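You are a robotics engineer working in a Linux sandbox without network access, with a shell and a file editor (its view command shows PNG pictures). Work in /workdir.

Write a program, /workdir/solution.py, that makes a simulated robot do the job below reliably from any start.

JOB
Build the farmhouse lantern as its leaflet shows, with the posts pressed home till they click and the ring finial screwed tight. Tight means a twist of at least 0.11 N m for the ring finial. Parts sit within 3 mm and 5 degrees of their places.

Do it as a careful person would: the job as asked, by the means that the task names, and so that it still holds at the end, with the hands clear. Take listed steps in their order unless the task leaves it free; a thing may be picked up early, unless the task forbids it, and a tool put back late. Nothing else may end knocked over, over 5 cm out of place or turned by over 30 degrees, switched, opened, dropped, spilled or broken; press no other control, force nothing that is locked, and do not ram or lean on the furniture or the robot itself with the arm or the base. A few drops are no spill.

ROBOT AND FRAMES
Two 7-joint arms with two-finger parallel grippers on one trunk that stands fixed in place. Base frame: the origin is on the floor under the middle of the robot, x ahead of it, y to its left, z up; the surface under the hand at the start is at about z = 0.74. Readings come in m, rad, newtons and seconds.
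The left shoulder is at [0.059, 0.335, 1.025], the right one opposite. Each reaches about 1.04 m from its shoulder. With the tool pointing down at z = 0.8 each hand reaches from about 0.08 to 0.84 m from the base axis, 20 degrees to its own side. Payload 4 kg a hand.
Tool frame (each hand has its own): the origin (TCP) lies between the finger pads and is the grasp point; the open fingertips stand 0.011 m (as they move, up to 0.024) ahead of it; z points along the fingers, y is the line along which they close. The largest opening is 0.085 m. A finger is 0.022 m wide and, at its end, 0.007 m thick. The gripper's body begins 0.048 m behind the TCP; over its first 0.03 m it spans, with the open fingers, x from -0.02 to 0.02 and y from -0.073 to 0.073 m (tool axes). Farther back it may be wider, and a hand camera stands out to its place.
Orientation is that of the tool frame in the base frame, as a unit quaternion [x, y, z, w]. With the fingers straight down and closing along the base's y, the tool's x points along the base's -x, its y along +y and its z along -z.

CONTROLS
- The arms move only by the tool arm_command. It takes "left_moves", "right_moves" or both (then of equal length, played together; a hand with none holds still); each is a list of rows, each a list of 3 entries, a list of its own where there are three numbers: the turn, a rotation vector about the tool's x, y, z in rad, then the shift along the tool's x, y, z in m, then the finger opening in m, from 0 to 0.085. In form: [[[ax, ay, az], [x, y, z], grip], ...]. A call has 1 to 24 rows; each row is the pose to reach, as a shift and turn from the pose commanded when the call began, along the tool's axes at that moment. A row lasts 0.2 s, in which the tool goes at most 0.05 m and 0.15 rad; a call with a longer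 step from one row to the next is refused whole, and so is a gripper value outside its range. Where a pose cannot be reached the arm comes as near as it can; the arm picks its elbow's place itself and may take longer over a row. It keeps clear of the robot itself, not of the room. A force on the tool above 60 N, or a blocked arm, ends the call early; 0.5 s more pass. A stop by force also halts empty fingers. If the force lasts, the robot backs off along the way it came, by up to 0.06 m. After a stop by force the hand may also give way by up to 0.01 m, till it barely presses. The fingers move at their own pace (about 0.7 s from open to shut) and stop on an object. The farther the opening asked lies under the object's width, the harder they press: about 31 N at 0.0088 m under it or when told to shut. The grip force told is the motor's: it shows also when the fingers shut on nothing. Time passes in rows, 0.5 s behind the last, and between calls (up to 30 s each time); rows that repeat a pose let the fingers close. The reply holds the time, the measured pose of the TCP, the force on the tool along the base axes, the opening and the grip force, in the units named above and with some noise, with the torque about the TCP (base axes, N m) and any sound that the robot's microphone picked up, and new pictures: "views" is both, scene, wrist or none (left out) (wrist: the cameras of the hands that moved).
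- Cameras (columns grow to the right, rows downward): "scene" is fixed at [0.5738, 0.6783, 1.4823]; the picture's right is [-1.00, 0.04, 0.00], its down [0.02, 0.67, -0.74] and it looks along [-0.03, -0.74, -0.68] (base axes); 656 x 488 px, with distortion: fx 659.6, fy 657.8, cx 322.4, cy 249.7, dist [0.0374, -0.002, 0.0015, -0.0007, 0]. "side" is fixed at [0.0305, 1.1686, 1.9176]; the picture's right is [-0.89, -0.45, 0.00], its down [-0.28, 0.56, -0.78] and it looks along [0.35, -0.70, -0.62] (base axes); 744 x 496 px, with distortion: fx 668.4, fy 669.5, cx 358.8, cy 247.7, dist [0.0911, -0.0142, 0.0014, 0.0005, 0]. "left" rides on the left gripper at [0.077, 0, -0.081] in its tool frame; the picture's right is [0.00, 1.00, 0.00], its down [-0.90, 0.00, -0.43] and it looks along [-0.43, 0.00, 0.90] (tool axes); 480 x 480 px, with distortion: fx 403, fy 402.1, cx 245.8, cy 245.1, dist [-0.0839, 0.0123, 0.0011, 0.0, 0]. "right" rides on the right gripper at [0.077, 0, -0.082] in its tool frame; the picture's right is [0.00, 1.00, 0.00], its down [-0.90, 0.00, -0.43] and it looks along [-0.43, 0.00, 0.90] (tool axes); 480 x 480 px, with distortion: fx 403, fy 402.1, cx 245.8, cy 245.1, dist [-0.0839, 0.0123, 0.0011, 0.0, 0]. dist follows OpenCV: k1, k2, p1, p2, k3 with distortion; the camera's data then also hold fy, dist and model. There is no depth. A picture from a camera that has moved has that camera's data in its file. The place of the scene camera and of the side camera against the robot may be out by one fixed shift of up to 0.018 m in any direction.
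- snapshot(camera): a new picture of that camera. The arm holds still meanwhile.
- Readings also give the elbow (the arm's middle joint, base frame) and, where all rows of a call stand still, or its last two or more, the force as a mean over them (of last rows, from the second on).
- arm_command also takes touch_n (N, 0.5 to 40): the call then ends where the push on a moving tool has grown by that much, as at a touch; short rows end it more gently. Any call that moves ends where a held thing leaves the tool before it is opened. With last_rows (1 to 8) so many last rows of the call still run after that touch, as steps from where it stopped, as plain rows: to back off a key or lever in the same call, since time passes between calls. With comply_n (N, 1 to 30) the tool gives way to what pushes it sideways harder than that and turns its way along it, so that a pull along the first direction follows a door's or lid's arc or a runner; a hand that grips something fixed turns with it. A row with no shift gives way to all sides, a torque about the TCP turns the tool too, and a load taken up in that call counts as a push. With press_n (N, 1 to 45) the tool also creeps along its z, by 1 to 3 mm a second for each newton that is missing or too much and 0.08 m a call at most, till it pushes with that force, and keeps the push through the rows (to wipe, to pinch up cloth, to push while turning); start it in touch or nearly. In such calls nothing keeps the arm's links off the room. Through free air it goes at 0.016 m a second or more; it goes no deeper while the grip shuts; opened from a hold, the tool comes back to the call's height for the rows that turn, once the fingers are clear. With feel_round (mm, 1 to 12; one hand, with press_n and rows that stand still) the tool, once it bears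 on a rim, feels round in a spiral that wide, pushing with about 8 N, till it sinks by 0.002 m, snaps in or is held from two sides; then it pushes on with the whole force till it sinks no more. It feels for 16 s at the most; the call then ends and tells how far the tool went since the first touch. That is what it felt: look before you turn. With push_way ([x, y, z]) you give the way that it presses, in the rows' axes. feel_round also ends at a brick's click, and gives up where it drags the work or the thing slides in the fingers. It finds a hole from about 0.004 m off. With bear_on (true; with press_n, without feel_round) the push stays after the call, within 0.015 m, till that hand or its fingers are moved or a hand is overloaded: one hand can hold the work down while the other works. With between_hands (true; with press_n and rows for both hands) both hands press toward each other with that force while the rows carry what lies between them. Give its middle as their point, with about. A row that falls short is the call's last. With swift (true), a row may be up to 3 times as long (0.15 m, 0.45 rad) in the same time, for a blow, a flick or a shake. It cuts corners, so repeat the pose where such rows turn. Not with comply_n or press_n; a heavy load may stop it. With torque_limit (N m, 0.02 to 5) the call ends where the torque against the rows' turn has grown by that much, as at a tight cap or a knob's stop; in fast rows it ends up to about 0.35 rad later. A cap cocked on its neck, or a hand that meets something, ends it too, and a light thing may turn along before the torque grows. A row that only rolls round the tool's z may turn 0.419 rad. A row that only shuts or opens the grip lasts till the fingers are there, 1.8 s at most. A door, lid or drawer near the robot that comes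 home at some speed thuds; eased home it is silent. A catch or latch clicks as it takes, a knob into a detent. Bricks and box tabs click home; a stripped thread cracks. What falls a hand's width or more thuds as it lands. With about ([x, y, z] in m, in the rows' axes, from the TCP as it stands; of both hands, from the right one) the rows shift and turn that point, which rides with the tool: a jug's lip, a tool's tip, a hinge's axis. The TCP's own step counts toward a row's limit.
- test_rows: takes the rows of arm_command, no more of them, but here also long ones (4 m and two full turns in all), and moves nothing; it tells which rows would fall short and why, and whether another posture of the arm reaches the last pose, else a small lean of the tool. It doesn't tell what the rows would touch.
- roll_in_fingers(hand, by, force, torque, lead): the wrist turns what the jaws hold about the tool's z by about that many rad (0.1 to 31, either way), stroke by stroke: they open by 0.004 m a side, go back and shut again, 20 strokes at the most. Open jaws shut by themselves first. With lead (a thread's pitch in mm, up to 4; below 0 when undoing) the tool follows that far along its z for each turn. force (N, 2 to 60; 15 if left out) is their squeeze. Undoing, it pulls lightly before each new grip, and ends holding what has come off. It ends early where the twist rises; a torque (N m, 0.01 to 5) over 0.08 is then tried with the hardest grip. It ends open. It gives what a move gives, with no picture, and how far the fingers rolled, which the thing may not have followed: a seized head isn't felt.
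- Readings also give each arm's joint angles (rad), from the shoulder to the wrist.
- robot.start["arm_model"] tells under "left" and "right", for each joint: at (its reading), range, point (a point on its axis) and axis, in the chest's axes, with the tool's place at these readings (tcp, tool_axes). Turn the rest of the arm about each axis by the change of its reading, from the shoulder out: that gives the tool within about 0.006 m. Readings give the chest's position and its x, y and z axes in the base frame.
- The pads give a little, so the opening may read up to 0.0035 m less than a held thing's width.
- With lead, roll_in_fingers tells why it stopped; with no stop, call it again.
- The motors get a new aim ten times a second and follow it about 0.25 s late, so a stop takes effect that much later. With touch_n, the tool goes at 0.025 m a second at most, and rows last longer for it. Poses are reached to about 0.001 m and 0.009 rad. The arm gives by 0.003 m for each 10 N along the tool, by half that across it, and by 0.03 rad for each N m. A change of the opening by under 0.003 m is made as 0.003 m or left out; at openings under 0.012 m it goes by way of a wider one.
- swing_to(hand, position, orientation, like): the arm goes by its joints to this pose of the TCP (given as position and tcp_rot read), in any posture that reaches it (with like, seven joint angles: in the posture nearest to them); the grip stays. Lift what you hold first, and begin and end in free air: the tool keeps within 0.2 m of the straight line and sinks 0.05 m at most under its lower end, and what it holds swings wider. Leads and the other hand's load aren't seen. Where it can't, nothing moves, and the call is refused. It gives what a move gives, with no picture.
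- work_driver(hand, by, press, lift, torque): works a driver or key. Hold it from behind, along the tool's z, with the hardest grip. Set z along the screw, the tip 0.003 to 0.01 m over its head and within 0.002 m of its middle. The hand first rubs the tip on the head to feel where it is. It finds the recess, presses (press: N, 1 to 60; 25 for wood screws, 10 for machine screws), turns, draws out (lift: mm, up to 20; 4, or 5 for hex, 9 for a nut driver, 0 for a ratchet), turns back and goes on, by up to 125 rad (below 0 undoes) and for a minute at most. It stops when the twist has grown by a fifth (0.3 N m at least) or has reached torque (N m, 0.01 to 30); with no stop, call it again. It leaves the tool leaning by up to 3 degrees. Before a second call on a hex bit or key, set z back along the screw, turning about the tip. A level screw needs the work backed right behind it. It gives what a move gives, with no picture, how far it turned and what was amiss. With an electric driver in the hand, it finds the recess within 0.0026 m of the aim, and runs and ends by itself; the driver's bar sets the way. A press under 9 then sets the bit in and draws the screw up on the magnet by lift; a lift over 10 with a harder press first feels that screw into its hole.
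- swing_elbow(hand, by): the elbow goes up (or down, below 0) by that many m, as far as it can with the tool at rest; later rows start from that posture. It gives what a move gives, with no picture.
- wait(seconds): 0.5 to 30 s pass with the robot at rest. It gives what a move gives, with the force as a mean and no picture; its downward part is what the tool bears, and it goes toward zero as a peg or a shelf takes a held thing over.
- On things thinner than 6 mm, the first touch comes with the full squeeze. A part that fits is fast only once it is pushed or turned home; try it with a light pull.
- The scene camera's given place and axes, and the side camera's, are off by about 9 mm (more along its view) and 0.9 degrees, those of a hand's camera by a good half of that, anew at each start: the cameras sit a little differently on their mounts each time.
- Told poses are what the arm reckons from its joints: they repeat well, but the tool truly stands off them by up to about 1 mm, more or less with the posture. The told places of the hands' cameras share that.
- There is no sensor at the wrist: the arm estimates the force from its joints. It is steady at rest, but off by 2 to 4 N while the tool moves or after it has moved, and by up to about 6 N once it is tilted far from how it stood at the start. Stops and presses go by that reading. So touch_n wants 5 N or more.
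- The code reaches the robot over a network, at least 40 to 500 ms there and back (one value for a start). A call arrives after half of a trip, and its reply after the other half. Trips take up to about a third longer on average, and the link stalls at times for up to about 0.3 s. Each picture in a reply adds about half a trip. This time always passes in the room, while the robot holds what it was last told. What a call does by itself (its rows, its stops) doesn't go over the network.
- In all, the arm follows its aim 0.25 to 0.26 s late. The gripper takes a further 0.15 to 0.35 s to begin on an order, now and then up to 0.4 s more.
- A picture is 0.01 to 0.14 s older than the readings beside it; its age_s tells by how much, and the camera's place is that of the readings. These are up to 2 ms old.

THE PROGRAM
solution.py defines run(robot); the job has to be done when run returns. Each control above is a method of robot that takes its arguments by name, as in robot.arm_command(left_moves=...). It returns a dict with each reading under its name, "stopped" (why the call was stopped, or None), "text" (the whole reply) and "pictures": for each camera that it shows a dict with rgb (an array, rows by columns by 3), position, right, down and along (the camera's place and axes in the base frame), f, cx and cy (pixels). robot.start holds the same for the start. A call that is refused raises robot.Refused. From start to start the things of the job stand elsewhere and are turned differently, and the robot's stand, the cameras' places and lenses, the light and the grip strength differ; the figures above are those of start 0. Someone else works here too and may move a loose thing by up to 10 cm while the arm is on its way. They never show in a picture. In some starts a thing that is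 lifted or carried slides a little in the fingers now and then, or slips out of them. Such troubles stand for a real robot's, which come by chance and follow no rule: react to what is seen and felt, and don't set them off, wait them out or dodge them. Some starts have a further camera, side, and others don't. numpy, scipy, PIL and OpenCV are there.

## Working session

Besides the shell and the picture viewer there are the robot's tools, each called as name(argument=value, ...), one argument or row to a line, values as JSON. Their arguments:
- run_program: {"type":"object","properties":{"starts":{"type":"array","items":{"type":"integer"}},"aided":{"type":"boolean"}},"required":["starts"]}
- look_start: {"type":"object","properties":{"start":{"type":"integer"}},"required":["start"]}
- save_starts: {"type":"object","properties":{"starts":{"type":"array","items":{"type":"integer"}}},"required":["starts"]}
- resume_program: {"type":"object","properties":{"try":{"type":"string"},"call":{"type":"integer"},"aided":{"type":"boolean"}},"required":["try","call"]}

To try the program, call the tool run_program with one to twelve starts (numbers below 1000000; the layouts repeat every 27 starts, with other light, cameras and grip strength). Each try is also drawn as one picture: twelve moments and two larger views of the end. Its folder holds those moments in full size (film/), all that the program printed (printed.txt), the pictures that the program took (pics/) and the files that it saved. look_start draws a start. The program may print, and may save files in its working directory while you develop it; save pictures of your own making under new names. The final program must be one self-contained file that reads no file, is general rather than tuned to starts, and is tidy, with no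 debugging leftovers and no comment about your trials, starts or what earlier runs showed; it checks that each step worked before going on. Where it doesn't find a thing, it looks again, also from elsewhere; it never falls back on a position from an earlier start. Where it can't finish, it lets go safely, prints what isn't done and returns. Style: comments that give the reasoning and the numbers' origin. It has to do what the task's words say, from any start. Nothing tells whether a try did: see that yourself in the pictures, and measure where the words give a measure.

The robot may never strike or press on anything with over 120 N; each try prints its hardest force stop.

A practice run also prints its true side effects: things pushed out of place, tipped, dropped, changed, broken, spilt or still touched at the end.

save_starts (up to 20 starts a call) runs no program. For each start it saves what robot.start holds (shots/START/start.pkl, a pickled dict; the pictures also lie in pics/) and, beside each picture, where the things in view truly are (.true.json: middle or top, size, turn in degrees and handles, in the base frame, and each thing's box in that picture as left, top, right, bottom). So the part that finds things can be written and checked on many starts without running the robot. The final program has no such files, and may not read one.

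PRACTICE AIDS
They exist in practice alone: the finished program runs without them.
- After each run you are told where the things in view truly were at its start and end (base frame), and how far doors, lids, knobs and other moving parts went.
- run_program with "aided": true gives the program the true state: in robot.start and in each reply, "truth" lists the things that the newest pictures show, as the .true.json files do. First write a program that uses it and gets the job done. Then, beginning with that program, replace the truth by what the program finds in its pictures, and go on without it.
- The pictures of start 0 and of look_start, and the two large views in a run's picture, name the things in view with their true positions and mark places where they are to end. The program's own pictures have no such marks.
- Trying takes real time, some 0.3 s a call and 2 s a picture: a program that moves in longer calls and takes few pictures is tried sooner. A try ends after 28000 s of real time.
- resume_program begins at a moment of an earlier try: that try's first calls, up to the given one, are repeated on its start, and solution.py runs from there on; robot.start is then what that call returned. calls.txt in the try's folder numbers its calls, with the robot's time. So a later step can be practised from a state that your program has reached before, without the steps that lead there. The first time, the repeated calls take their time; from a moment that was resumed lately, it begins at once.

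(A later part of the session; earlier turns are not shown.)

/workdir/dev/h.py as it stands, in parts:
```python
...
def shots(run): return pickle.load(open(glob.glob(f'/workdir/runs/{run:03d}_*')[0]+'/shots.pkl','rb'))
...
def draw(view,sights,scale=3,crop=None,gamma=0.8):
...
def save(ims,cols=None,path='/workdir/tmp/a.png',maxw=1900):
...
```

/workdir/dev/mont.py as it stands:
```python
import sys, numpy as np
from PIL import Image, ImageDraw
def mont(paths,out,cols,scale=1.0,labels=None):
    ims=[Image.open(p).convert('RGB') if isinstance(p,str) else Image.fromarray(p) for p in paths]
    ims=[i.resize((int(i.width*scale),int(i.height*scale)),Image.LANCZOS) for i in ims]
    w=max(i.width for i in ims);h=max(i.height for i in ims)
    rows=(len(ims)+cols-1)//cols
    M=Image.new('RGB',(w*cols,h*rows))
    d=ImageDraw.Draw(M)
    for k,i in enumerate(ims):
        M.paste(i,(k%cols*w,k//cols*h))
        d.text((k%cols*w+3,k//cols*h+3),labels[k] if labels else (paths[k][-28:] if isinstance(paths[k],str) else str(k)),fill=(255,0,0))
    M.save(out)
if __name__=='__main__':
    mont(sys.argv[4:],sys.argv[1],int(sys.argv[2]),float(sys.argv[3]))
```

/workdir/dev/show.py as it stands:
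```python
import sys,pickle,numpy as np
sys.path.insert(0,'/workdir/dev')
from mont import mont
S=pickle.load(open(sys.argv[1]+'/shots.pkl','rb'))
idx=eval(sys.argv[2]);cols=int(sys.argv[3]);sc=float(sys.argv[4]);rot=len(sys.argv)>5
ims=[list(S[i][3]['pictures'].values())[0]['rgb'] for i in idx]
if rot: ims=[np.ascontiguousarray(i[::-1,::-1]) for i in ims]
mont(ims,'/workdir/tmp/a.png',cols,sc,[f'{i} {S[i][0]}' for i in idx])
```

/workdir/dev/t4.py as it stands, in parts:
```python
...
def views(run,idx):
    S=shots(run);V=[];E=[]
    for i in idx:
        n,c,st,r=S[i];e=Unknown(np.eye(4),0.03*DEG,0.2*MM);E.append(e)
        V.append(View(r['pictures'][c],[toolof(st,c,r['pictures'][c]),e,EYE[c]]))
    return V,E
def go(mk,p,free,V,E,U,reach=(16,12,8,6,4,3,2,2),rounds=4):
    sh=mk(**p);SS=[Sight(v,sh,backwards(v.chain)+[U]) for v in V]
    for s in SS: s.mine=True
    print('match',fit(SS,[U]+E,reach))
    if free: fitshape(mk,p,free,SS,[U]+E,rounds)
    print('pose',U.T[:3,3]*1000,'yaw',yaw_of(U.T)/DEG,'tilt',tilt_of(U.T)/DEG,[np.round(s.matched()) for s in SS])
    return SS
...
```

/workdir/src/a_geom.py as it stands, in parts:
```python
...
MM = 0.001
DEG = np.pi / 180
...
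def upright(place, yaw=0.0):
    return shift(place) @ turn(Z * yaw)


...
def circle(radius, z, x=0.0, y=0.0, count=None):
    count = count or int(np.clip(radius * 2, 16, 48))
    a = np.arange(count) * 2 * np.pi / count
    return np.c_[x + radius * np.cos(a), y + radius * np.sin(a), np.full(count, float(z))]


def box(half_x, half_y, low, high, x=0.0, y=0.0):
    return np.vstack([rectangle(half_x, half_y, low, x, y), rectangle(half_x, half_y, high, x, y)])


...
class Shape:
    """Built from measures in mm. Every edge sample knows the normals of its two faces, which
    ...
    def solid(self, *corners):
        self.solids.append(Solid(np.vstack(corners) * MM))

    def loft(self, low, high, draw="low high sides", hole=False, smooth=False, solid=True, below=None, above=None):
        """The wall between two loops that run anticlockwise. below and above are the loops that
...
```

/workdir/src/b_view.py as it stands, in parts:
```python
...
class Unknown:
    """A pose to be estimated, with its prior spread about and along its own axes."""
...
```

View /workdir/tmp/a.png

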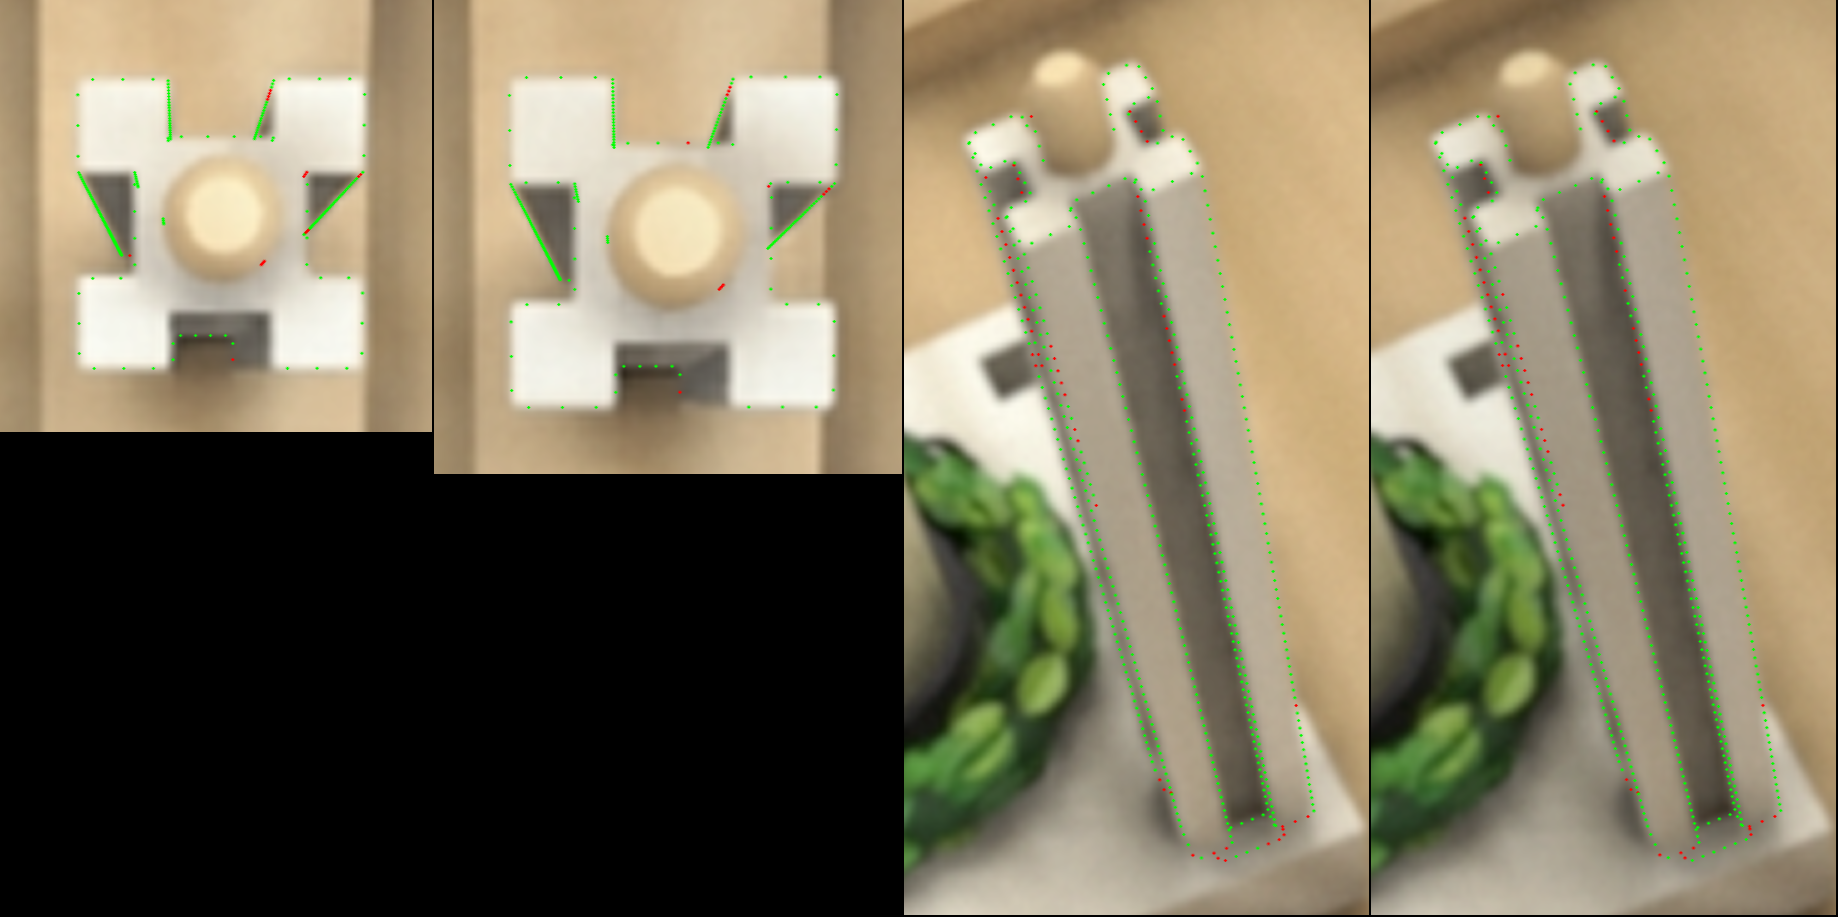

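View /workdir/tmp/b.png

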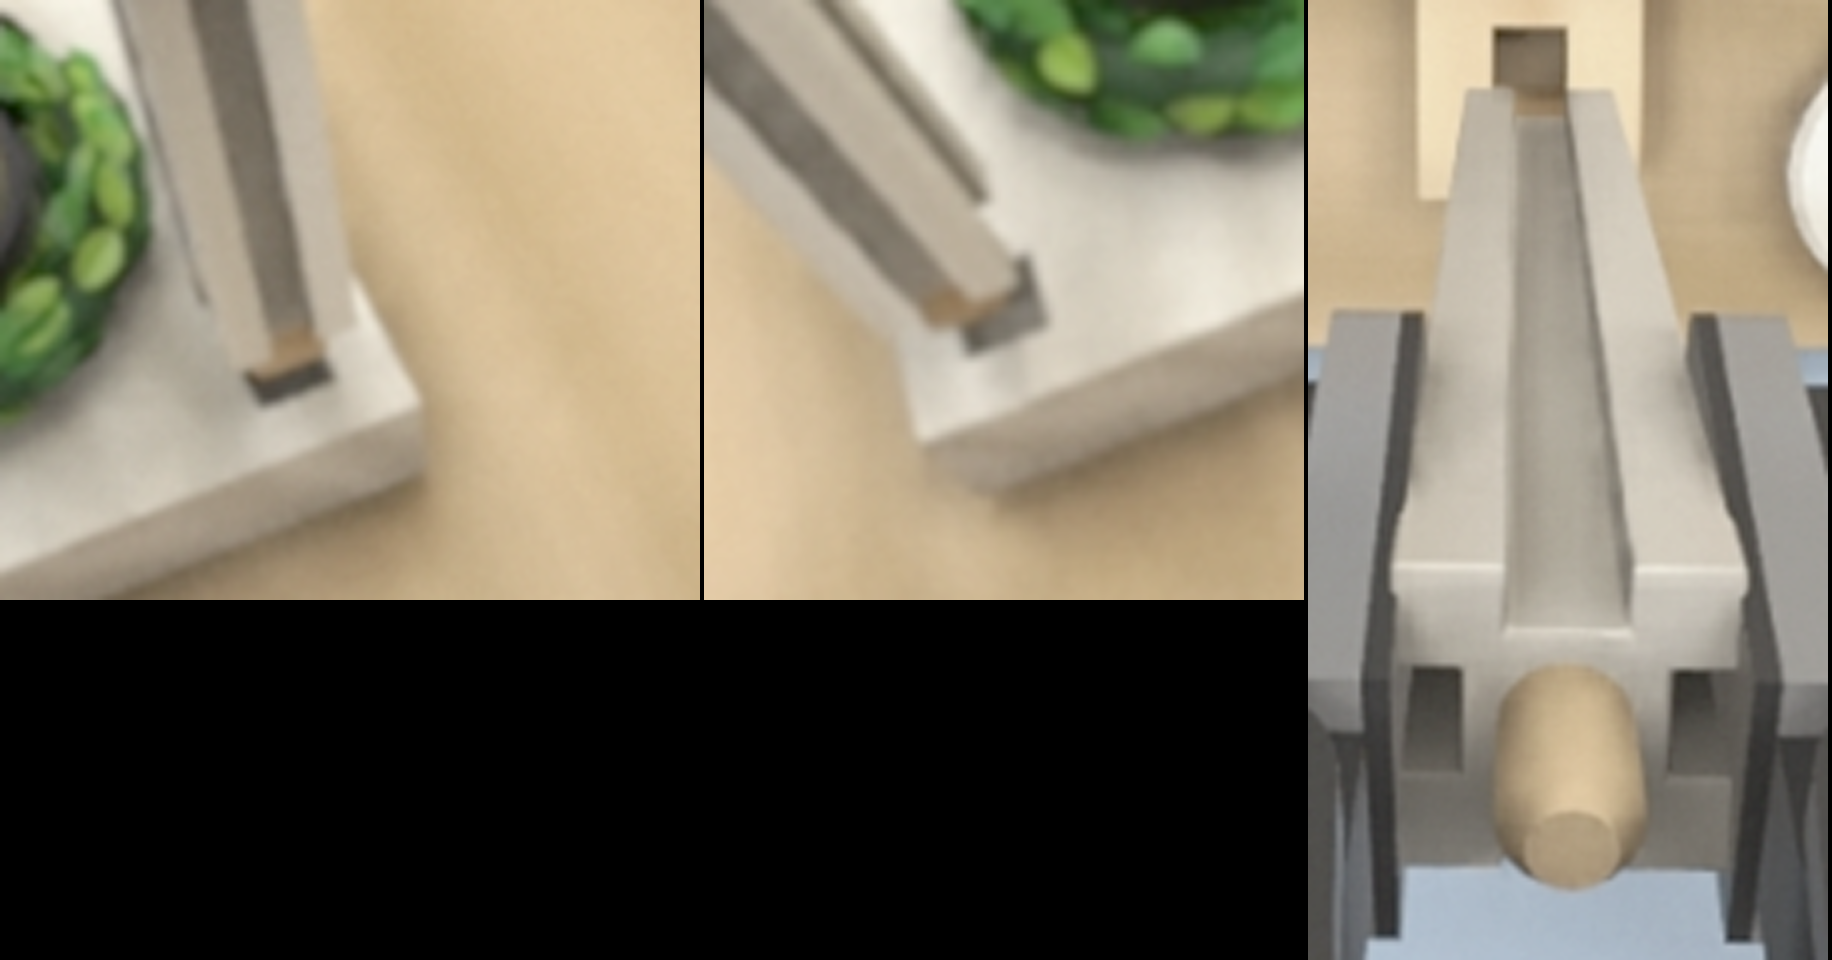

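```bash
cd /workdir; cat > dev/t7.py <<'EOF'
exec(open('/workdir/dev/t6.py').read().split("if __name__")[0])
def prism(s,loop,t,draw='low high sides',hole=False,solid=True):
    # loop in (y,z), anticlockwise seen from +x
    loop=np.array(loop,float);n=len(loop)
    s.loft(np.c_[np.full(n,-t),loop],np.c_[np.full(n,t),loop],draw,hole=hole,solid=solid)
def mkpanel(w=45.5,H=129,t=3,b=11,bt=11,bb=11,dw=8,c=3,td=3):
    s=Shape(dark=True)
    prism(s,[(-w+c,0),(w-c,0),(w,c),(w,H),(-w,H),(-w,c)],t,solid=False)
    a=w-b;lo=bb;hi=H-bt;m=(lo+hi)/2;L=np.hypot(2*a,hi-lo);dy=dw/2*L/(hi-lo);dz=dw/2*L/(2*a)
    prism(s,[(-a+dy,lo),(a-dy,lo),(0,m-dz)],td,'low high',hole=True)
    prism(s,[(a-dy,hi),(-a+dy,hi),(0,m+dz)],td,'low high',hole=True)
    prism(s,[(a,lo+dz),(a,hi-dz),(dy,m)],td,'low high',hole=True)
    prism(s,[(-a,hi-dz),(-a,lo+dz),(-dy,m)],td,'low high',hole=True)
    for k in(-1,1):
        s.solid(box(t,b/2,c,H,0,k*(w-b/2)))
        s.solid([[x,k*y,z] for x in(-td,td) for y,z in((-a+dy,lo),(-a,lo+dz),(a-dy,hi),(a,hi-dz))])
    s.solid(box(t,w-c,0,bb));s.solid(box(t,w,hi,H))
    return s
def mkcup(r=27,h=26,ri=24,fl=4):
    s=Shape(dark=True)
    s.loft(circle(r,0),circle(r,h),smooth=True)
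    s.loft(circle(ri,fl),circle(ri,h),'high',hole=True)
    return s
def mkcandle(r=23.4,h=70):
    s=Shape(); s.loft(circle(r,0,count=48),circle(r,h,count=48),smooth=True); return s
def mkdisc(r=25,h=10,ri=3.5):
    s=Shape(); s.loft(circle(r,0,count=48),circle(r,h,count=48),smooth=True); s.loft(circle(ri,0),circle(ri,h),'high',hole=True); return s
if __name__=='__main__':
    out=[]
    V,E=views(9,[18])
    U=Unknown(upright([0.61,-0.067,0.903+0.02],90*DEG),[1*DEG,1*DEG,1*DEG],[1*MM,1*MM,10*MM])
    p=dict(w=45.5,H=129,t=3,b=11,bt=11,bb=11,dw=8,c=3,td=3)
    SS=go(mkpanel,p,['b','bb','dw','c'],V,E,U,(16,12,8,6,4,3,2,2))
    out+=[draw(v,SS,3,'auto',0.6) for v in V]
    V,E=views(9,[9,13,12])
    U=Unknown(upright([0.662,-0.015,0.773],0),[1*DEG,1*DEG,1*DEG],[1*MM,1*MM,0.1*MM])
    SS=go(mkpanel,p,['b','bt','dw','H','td'],V,E,U,(4,3,2,2))
    out+=[draw(v,SS,4,'auto',0.6) for v in V]
    S=shots(7)
    tr={k['name']:k for i in (0,6,9) for k in S[i][3]['truth']} if isinstance(S[0][3]['truth'],list) else None
    print({k:(v['centre'],v['size']) for k,v in tr.items()})
    c=tr['candle holder']['centre'];V,E=views(7,[0,1,2])
    U=Unknown(upright([c[0],c[1],0.749],0),[0.3*DEG,0.3*DEG,1e-5],[1*MM,1*MM,0.1*MM])
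    SS=go(mkcup,dict(r=27,h=26,ri=24,fl=4),['r','h','ri'],V,E,U,(4,3,2,2));out+=[draw(v,SS,3,'auto',0.5) for v in V]
    c=tr['pillar candle']['centre'];V,E=views(7,[9,10,11])
    U=Unknown(upright([c[0],c[1],0.749],0),[0.3*DEG,0.3*DEG,1e-5],[1*MM,1*MM,0.1*MM])
    SS=go(mkcandle,dict(r=23.4,h=70),['r','h'],V,E,U,(6,4,3,2,2));out+=[draw(v,SS,3,'auto',0.9) for v in V]
    V,E=views(12,[1]);V2,E2=views(9,[4,8]);V+=V2;E+=E2
    U=Unknown(upright([0.505,0.103,0.757],0),[0.3*DEG,0.3*DEG,1e-5],[1*MM,1*MM,0.1*MM])
    SS=go(mkdisc,dict(r=25,h=10,ri=3.5),['r','h','ri'],V,E,U,(6,4,3,2,2));out+=[draw(v,SS,4,'auto',0.9) for v in V[:2]]
    save(out,4)
EOF
python3 dev/t7.py
```

```text
Traceback (most recent call last):
  File "/workdir/dev/t7.py", line 1, in <module>
    exec(open('/workdir/dev/t6.py').read().split("if __name__")[0])
    ~~~~^^^^^^^^^^^^^^^^^^^^^^^^^^^^^^^^^^^^^^^^^^^^^^^^^^^^^^^^^^^
  File "<string>", line 1
    exec(open('/workdir/dev/t4.py').read().split("
                                                 ^
SyntaxError: unterminated string literal (detected at line 1)
```

View /workdir/tmp/a.png

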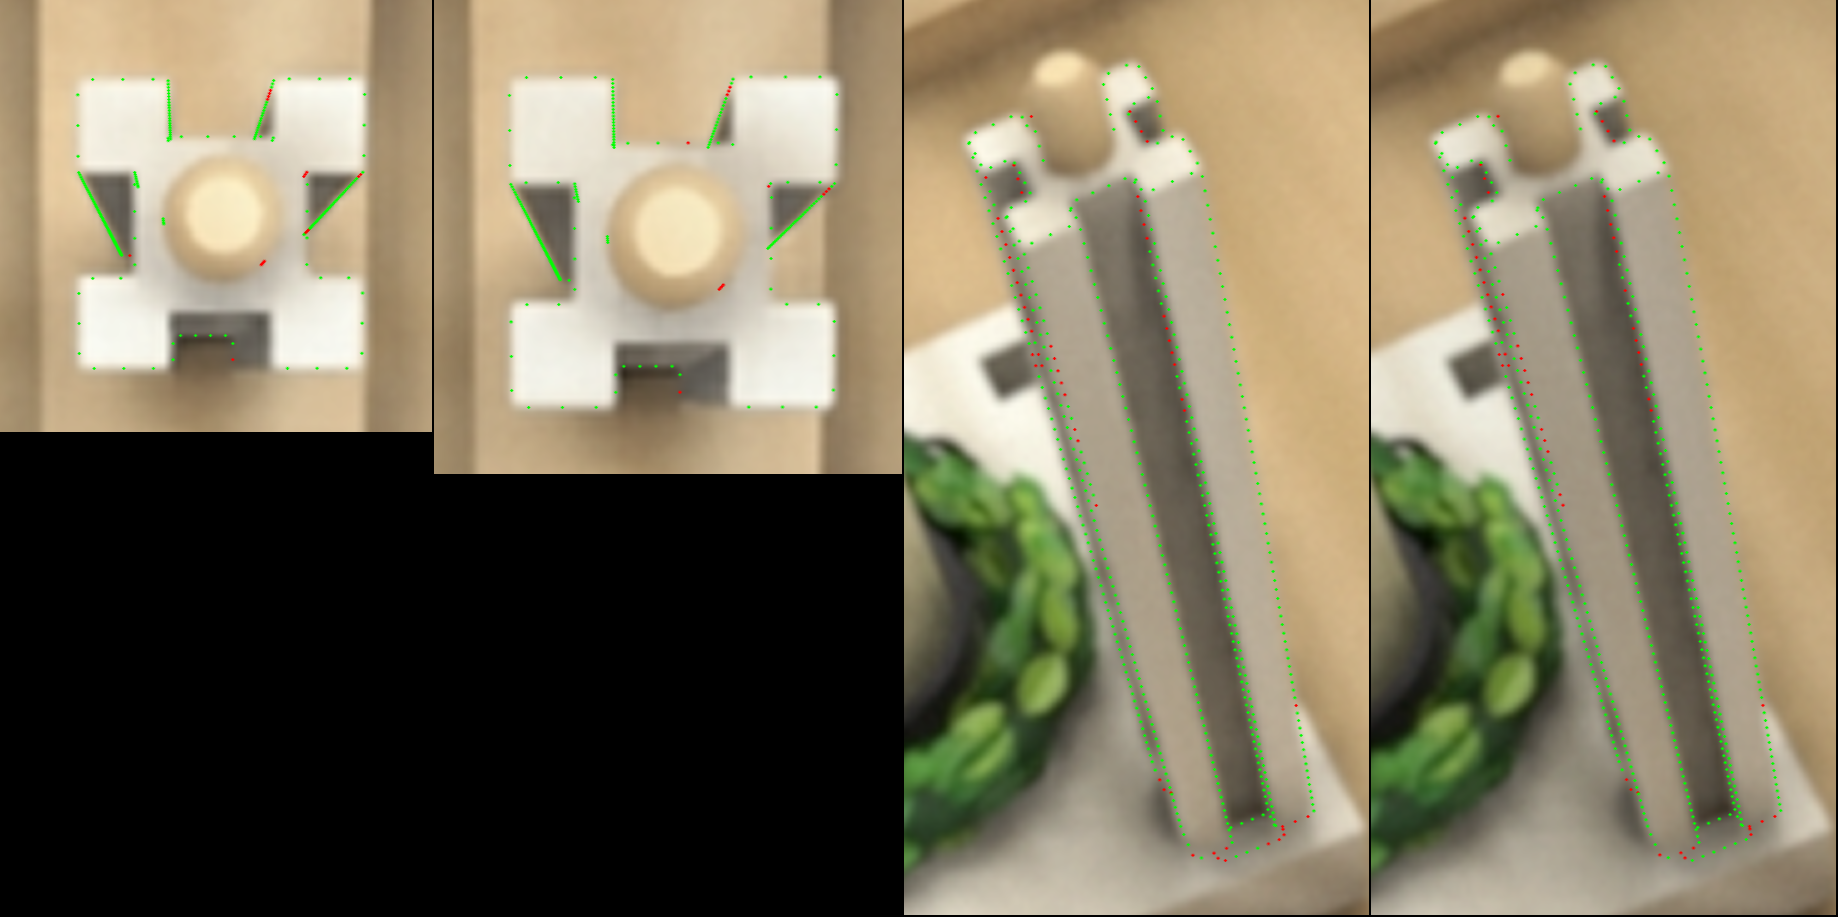

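```bash
cd /workdir; sed -i '1s/.*/exec(open("\/workdir\/dev\/t6.py").read().rsplit("if __name__",1)[0])/' dev/t7.py; python3 dev/t7.py
```

```text
match 0.26881720430107525
{'b': (10.07, 0.1), 'bb': (12.42, 0.57), 'dw': (8.64, 0.33), 'c': (1.12, 0.98)} medres 0.247
pose [612.317 -67.402 921.518] yaw 91.48856773001071 tilt 1.4957364771225712 [array([208., 562.])]
match 0.4880109475993858
{'b': (9.54, 0.12), 'bt': (11.42, 0.16), 'dw': (5.76, 0.16), 'H': (127.51, 0.23), 'td': (2.53, 0.06)} medres 0.392
pose [662.027 -16.699 772.96 ] yaw -1.9974236261751126 tilt 1.8268956236925802 [array([524., 800.]), array([511., 800.]), array([429., 660.])]
{'candle holder': ([0.52, -0.205, 0.762], [0.054, 0.054, 0.026]), 'boxwood candle ring': ([0.652, -0.201, 0.757], [0.092, 0.088, 0.016]), 'pillar candle': ([0.758, -0.207, 0.788], [0.047, 0.047, 0.079]), 'cross panel': ([0.72, 0.305, 0.813], [0.091, 0.006, 0.129]), 'top frame': ([0.743, -0.419, 0.759], [0.136, 0.136, 0.012]), 'lantern roof': ([0.497, -0.375, 0.79], [0.112, 0.112, 0.083]), 'roof disc': ([0.505, 0.103, 0.762], [0.05, 0.05, 0.01]), 'corner post': ([0.72, 0.175, 0.83], [0.02, 0.02, 0.152]), 'ring finial': ([0.5, -0.133, 0.776], [0.045, 0.022, 0.055]), 'lantern base': ([0.61, -0.015, 0.761], [0.136, 0.136, 0.024]), 'lantern leaflet': ([0.897, -0.015, 0.873], [0.42, 0.193, 0.265])}
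match 0.8314574244685654
{'r': (26.94, 0.07), 'h': (25.42, 0.34), 'ri': (24.07, 0.07)} medres 0.127
pose [ 520.233 -205.157  749.026] yaw 1.3758825829522784e-07 tilt 0.21452385786312833 [array([192., 192.]), array([189., 242.]), array([179., 228.])]
match 0.3883501048241639
{'r': (23.35, 0.04), 'h': (77.02, 0.28)} medres 0.218
pose [ 758.19  -206.767  749.008] yaw -8.129154851211032e-05 tilt 0.10363609973635862 [array([96., 96.]), array([157., 185.]), array([176., 211.])]
match 0.5954042783686141
{'r': (25.09, 0.07), 'h': (6.63, 0.23), 'ri': (3.21, 0.21)} medres 0.23
pose [504.987 103.904 757.07 ] yaw -4.845828426351563e-05 tilt 0.17703558980661624 [array([110., 141.]), array([121., 144.]), array([123., 144.])]
```

View /workdir/tmp/a.png

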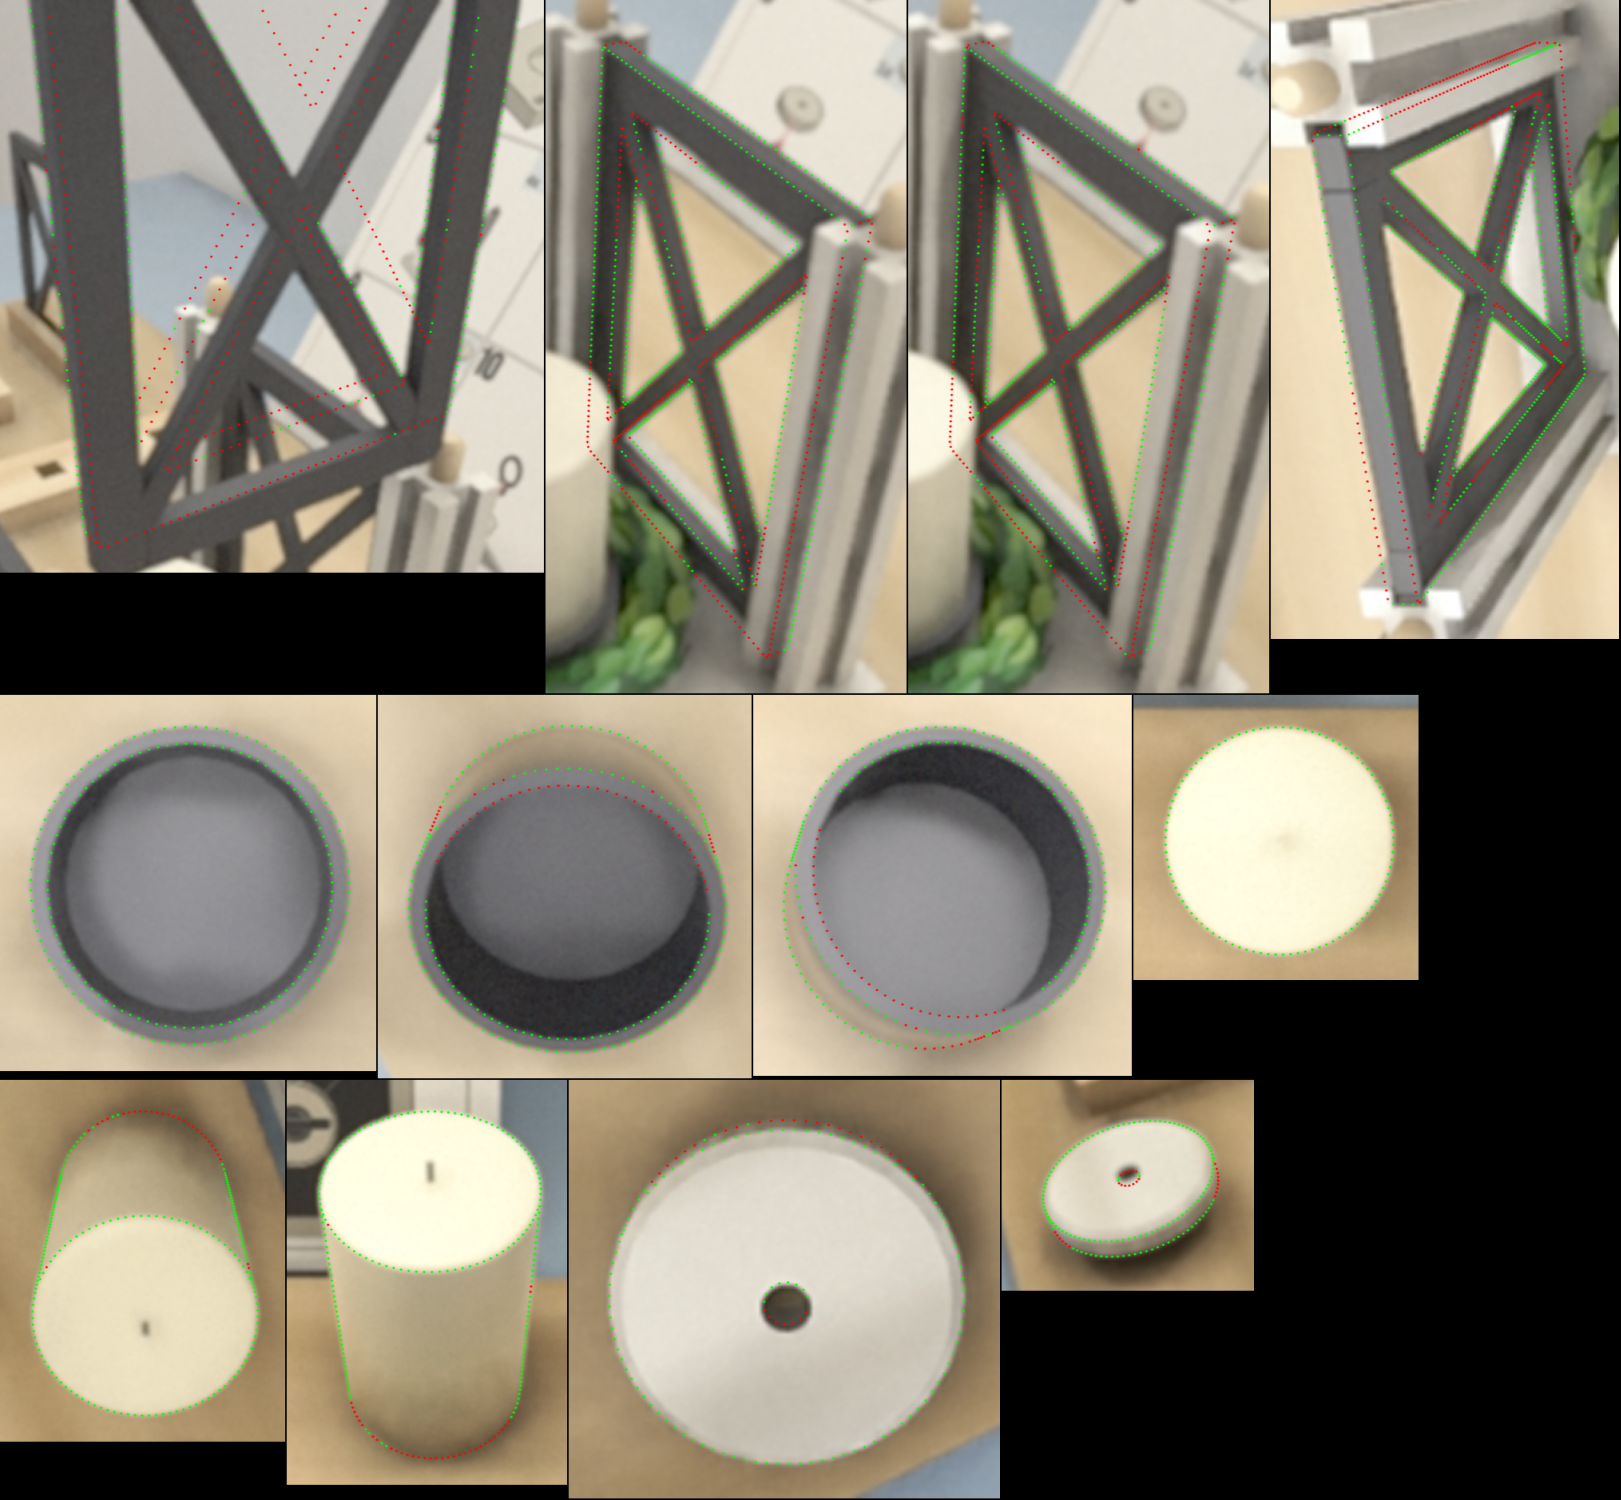

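```bash
cd /workdir; cat > dev/t8.py <<'EOF'
exec(open("/workdir/dev/t7.py").read().rsplit("if __name__",1)[0])
def mkdisc(r=25,h=10,ri=3.5,h0=7,r1=23):
    s=Shape(); s.loft(circle(r,0,count=48),circle(r,h0,count=48),smooth=True,above=circle(r1,h,count=48)); s.loft(circle(r,h0,count=48),circle(r1,h,count=48),'high',below=circle(r,0,count=48)); s.loft(circle(ri,0),circle(ri,h),'high',hole=True); return s
out=[]
p=dict(w=45.5,H=129,t=3,b=11,bt=11,bb=11,dw=8,c=2,td=3)
for i,T in ((18,upright([0.61,-0.067,0.9135],90*DEG)),(23,upright([0.61,0.037,0.9135],90*DEG))):
    V,E=views(9,[i])
    U=Unknown(T,[1*DEG,1*DEG,1*DEG],[1*MM,1*MM,5*MM])
    SS=go(mkpanel,p,['b','bb','bt','dw','c','td'],V,E,U,(10,8,6,4,3,2,2),6)
    out+=[draw(v,SS,4,'auto',0.6) for v in V]
V,E=views(12,[1]);V2,E2=views(9,[4,8]);V+=V2;E+=E2
U=Unknown(upright([0.505,0.103,0.757],0),[0.3*DEG,0.3*DEG,1e-5],[1*MM,1*MM,0.1*MM])
SS=go(mkdisc,dict(r=25,h=10,ri=3.5,h0=7,r1=23),['r','h','ri','h0','r1'],V,E,U,(3,2,2));out+=[draw(v,SS,5,'auto',0.9) for v in V[:2]]
save(out,2)
EOF
python3 dev/t8.py; cp tmp/a.png tmp/b.png; python3 dev/show.py runs/012_start21 "[1,2,3,4,5,7,8,9,10,11,12,14]" 4 1.0
```

```text
match 0.4740853658536585
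{'b': (10.49, 0.09), 'bb': (9.71, 0.21), 'bt': (15.07, 0.57), 'dw': (8.23, 0.09), 'c': (2.55, 0.43), 'td': (2.55, 0.09)} medres 0.204
pose [613.062 -66.632 909.924] yaw 90.7223778061108 tilt 1.3777441666883974 [array([384., 654.])]
match 0.48304467331625456
{'b': (11.32, 0.14), 'bb': (11.64, 0.18), 'bt': (13.3, 0.54), 'dw': (8.01, 0.14), 'c': (2.87, 0.56), 'td': (0.13, 0.12)} medres 0.327
pose [612.129  36.827 905.232] yaw 91.01251729697495 tilt 2.1874255350321663 [array([464., 546.])]
match 0.7278903959910374
{'r': (24.98, 0.07), 'h': (8.79, 0.25), 'ri': (3.1, 0.16), 'h0': (6.26, 0.23), 'r1': (23.54, 0.1)} medres 0.302
pose [504.858 103.999 757.046] yaw -8.117299434645154e-07 tilt 0.2867590731633543 [array([153., 223.]), array([143., 192.]), array([139., 192.])]
```

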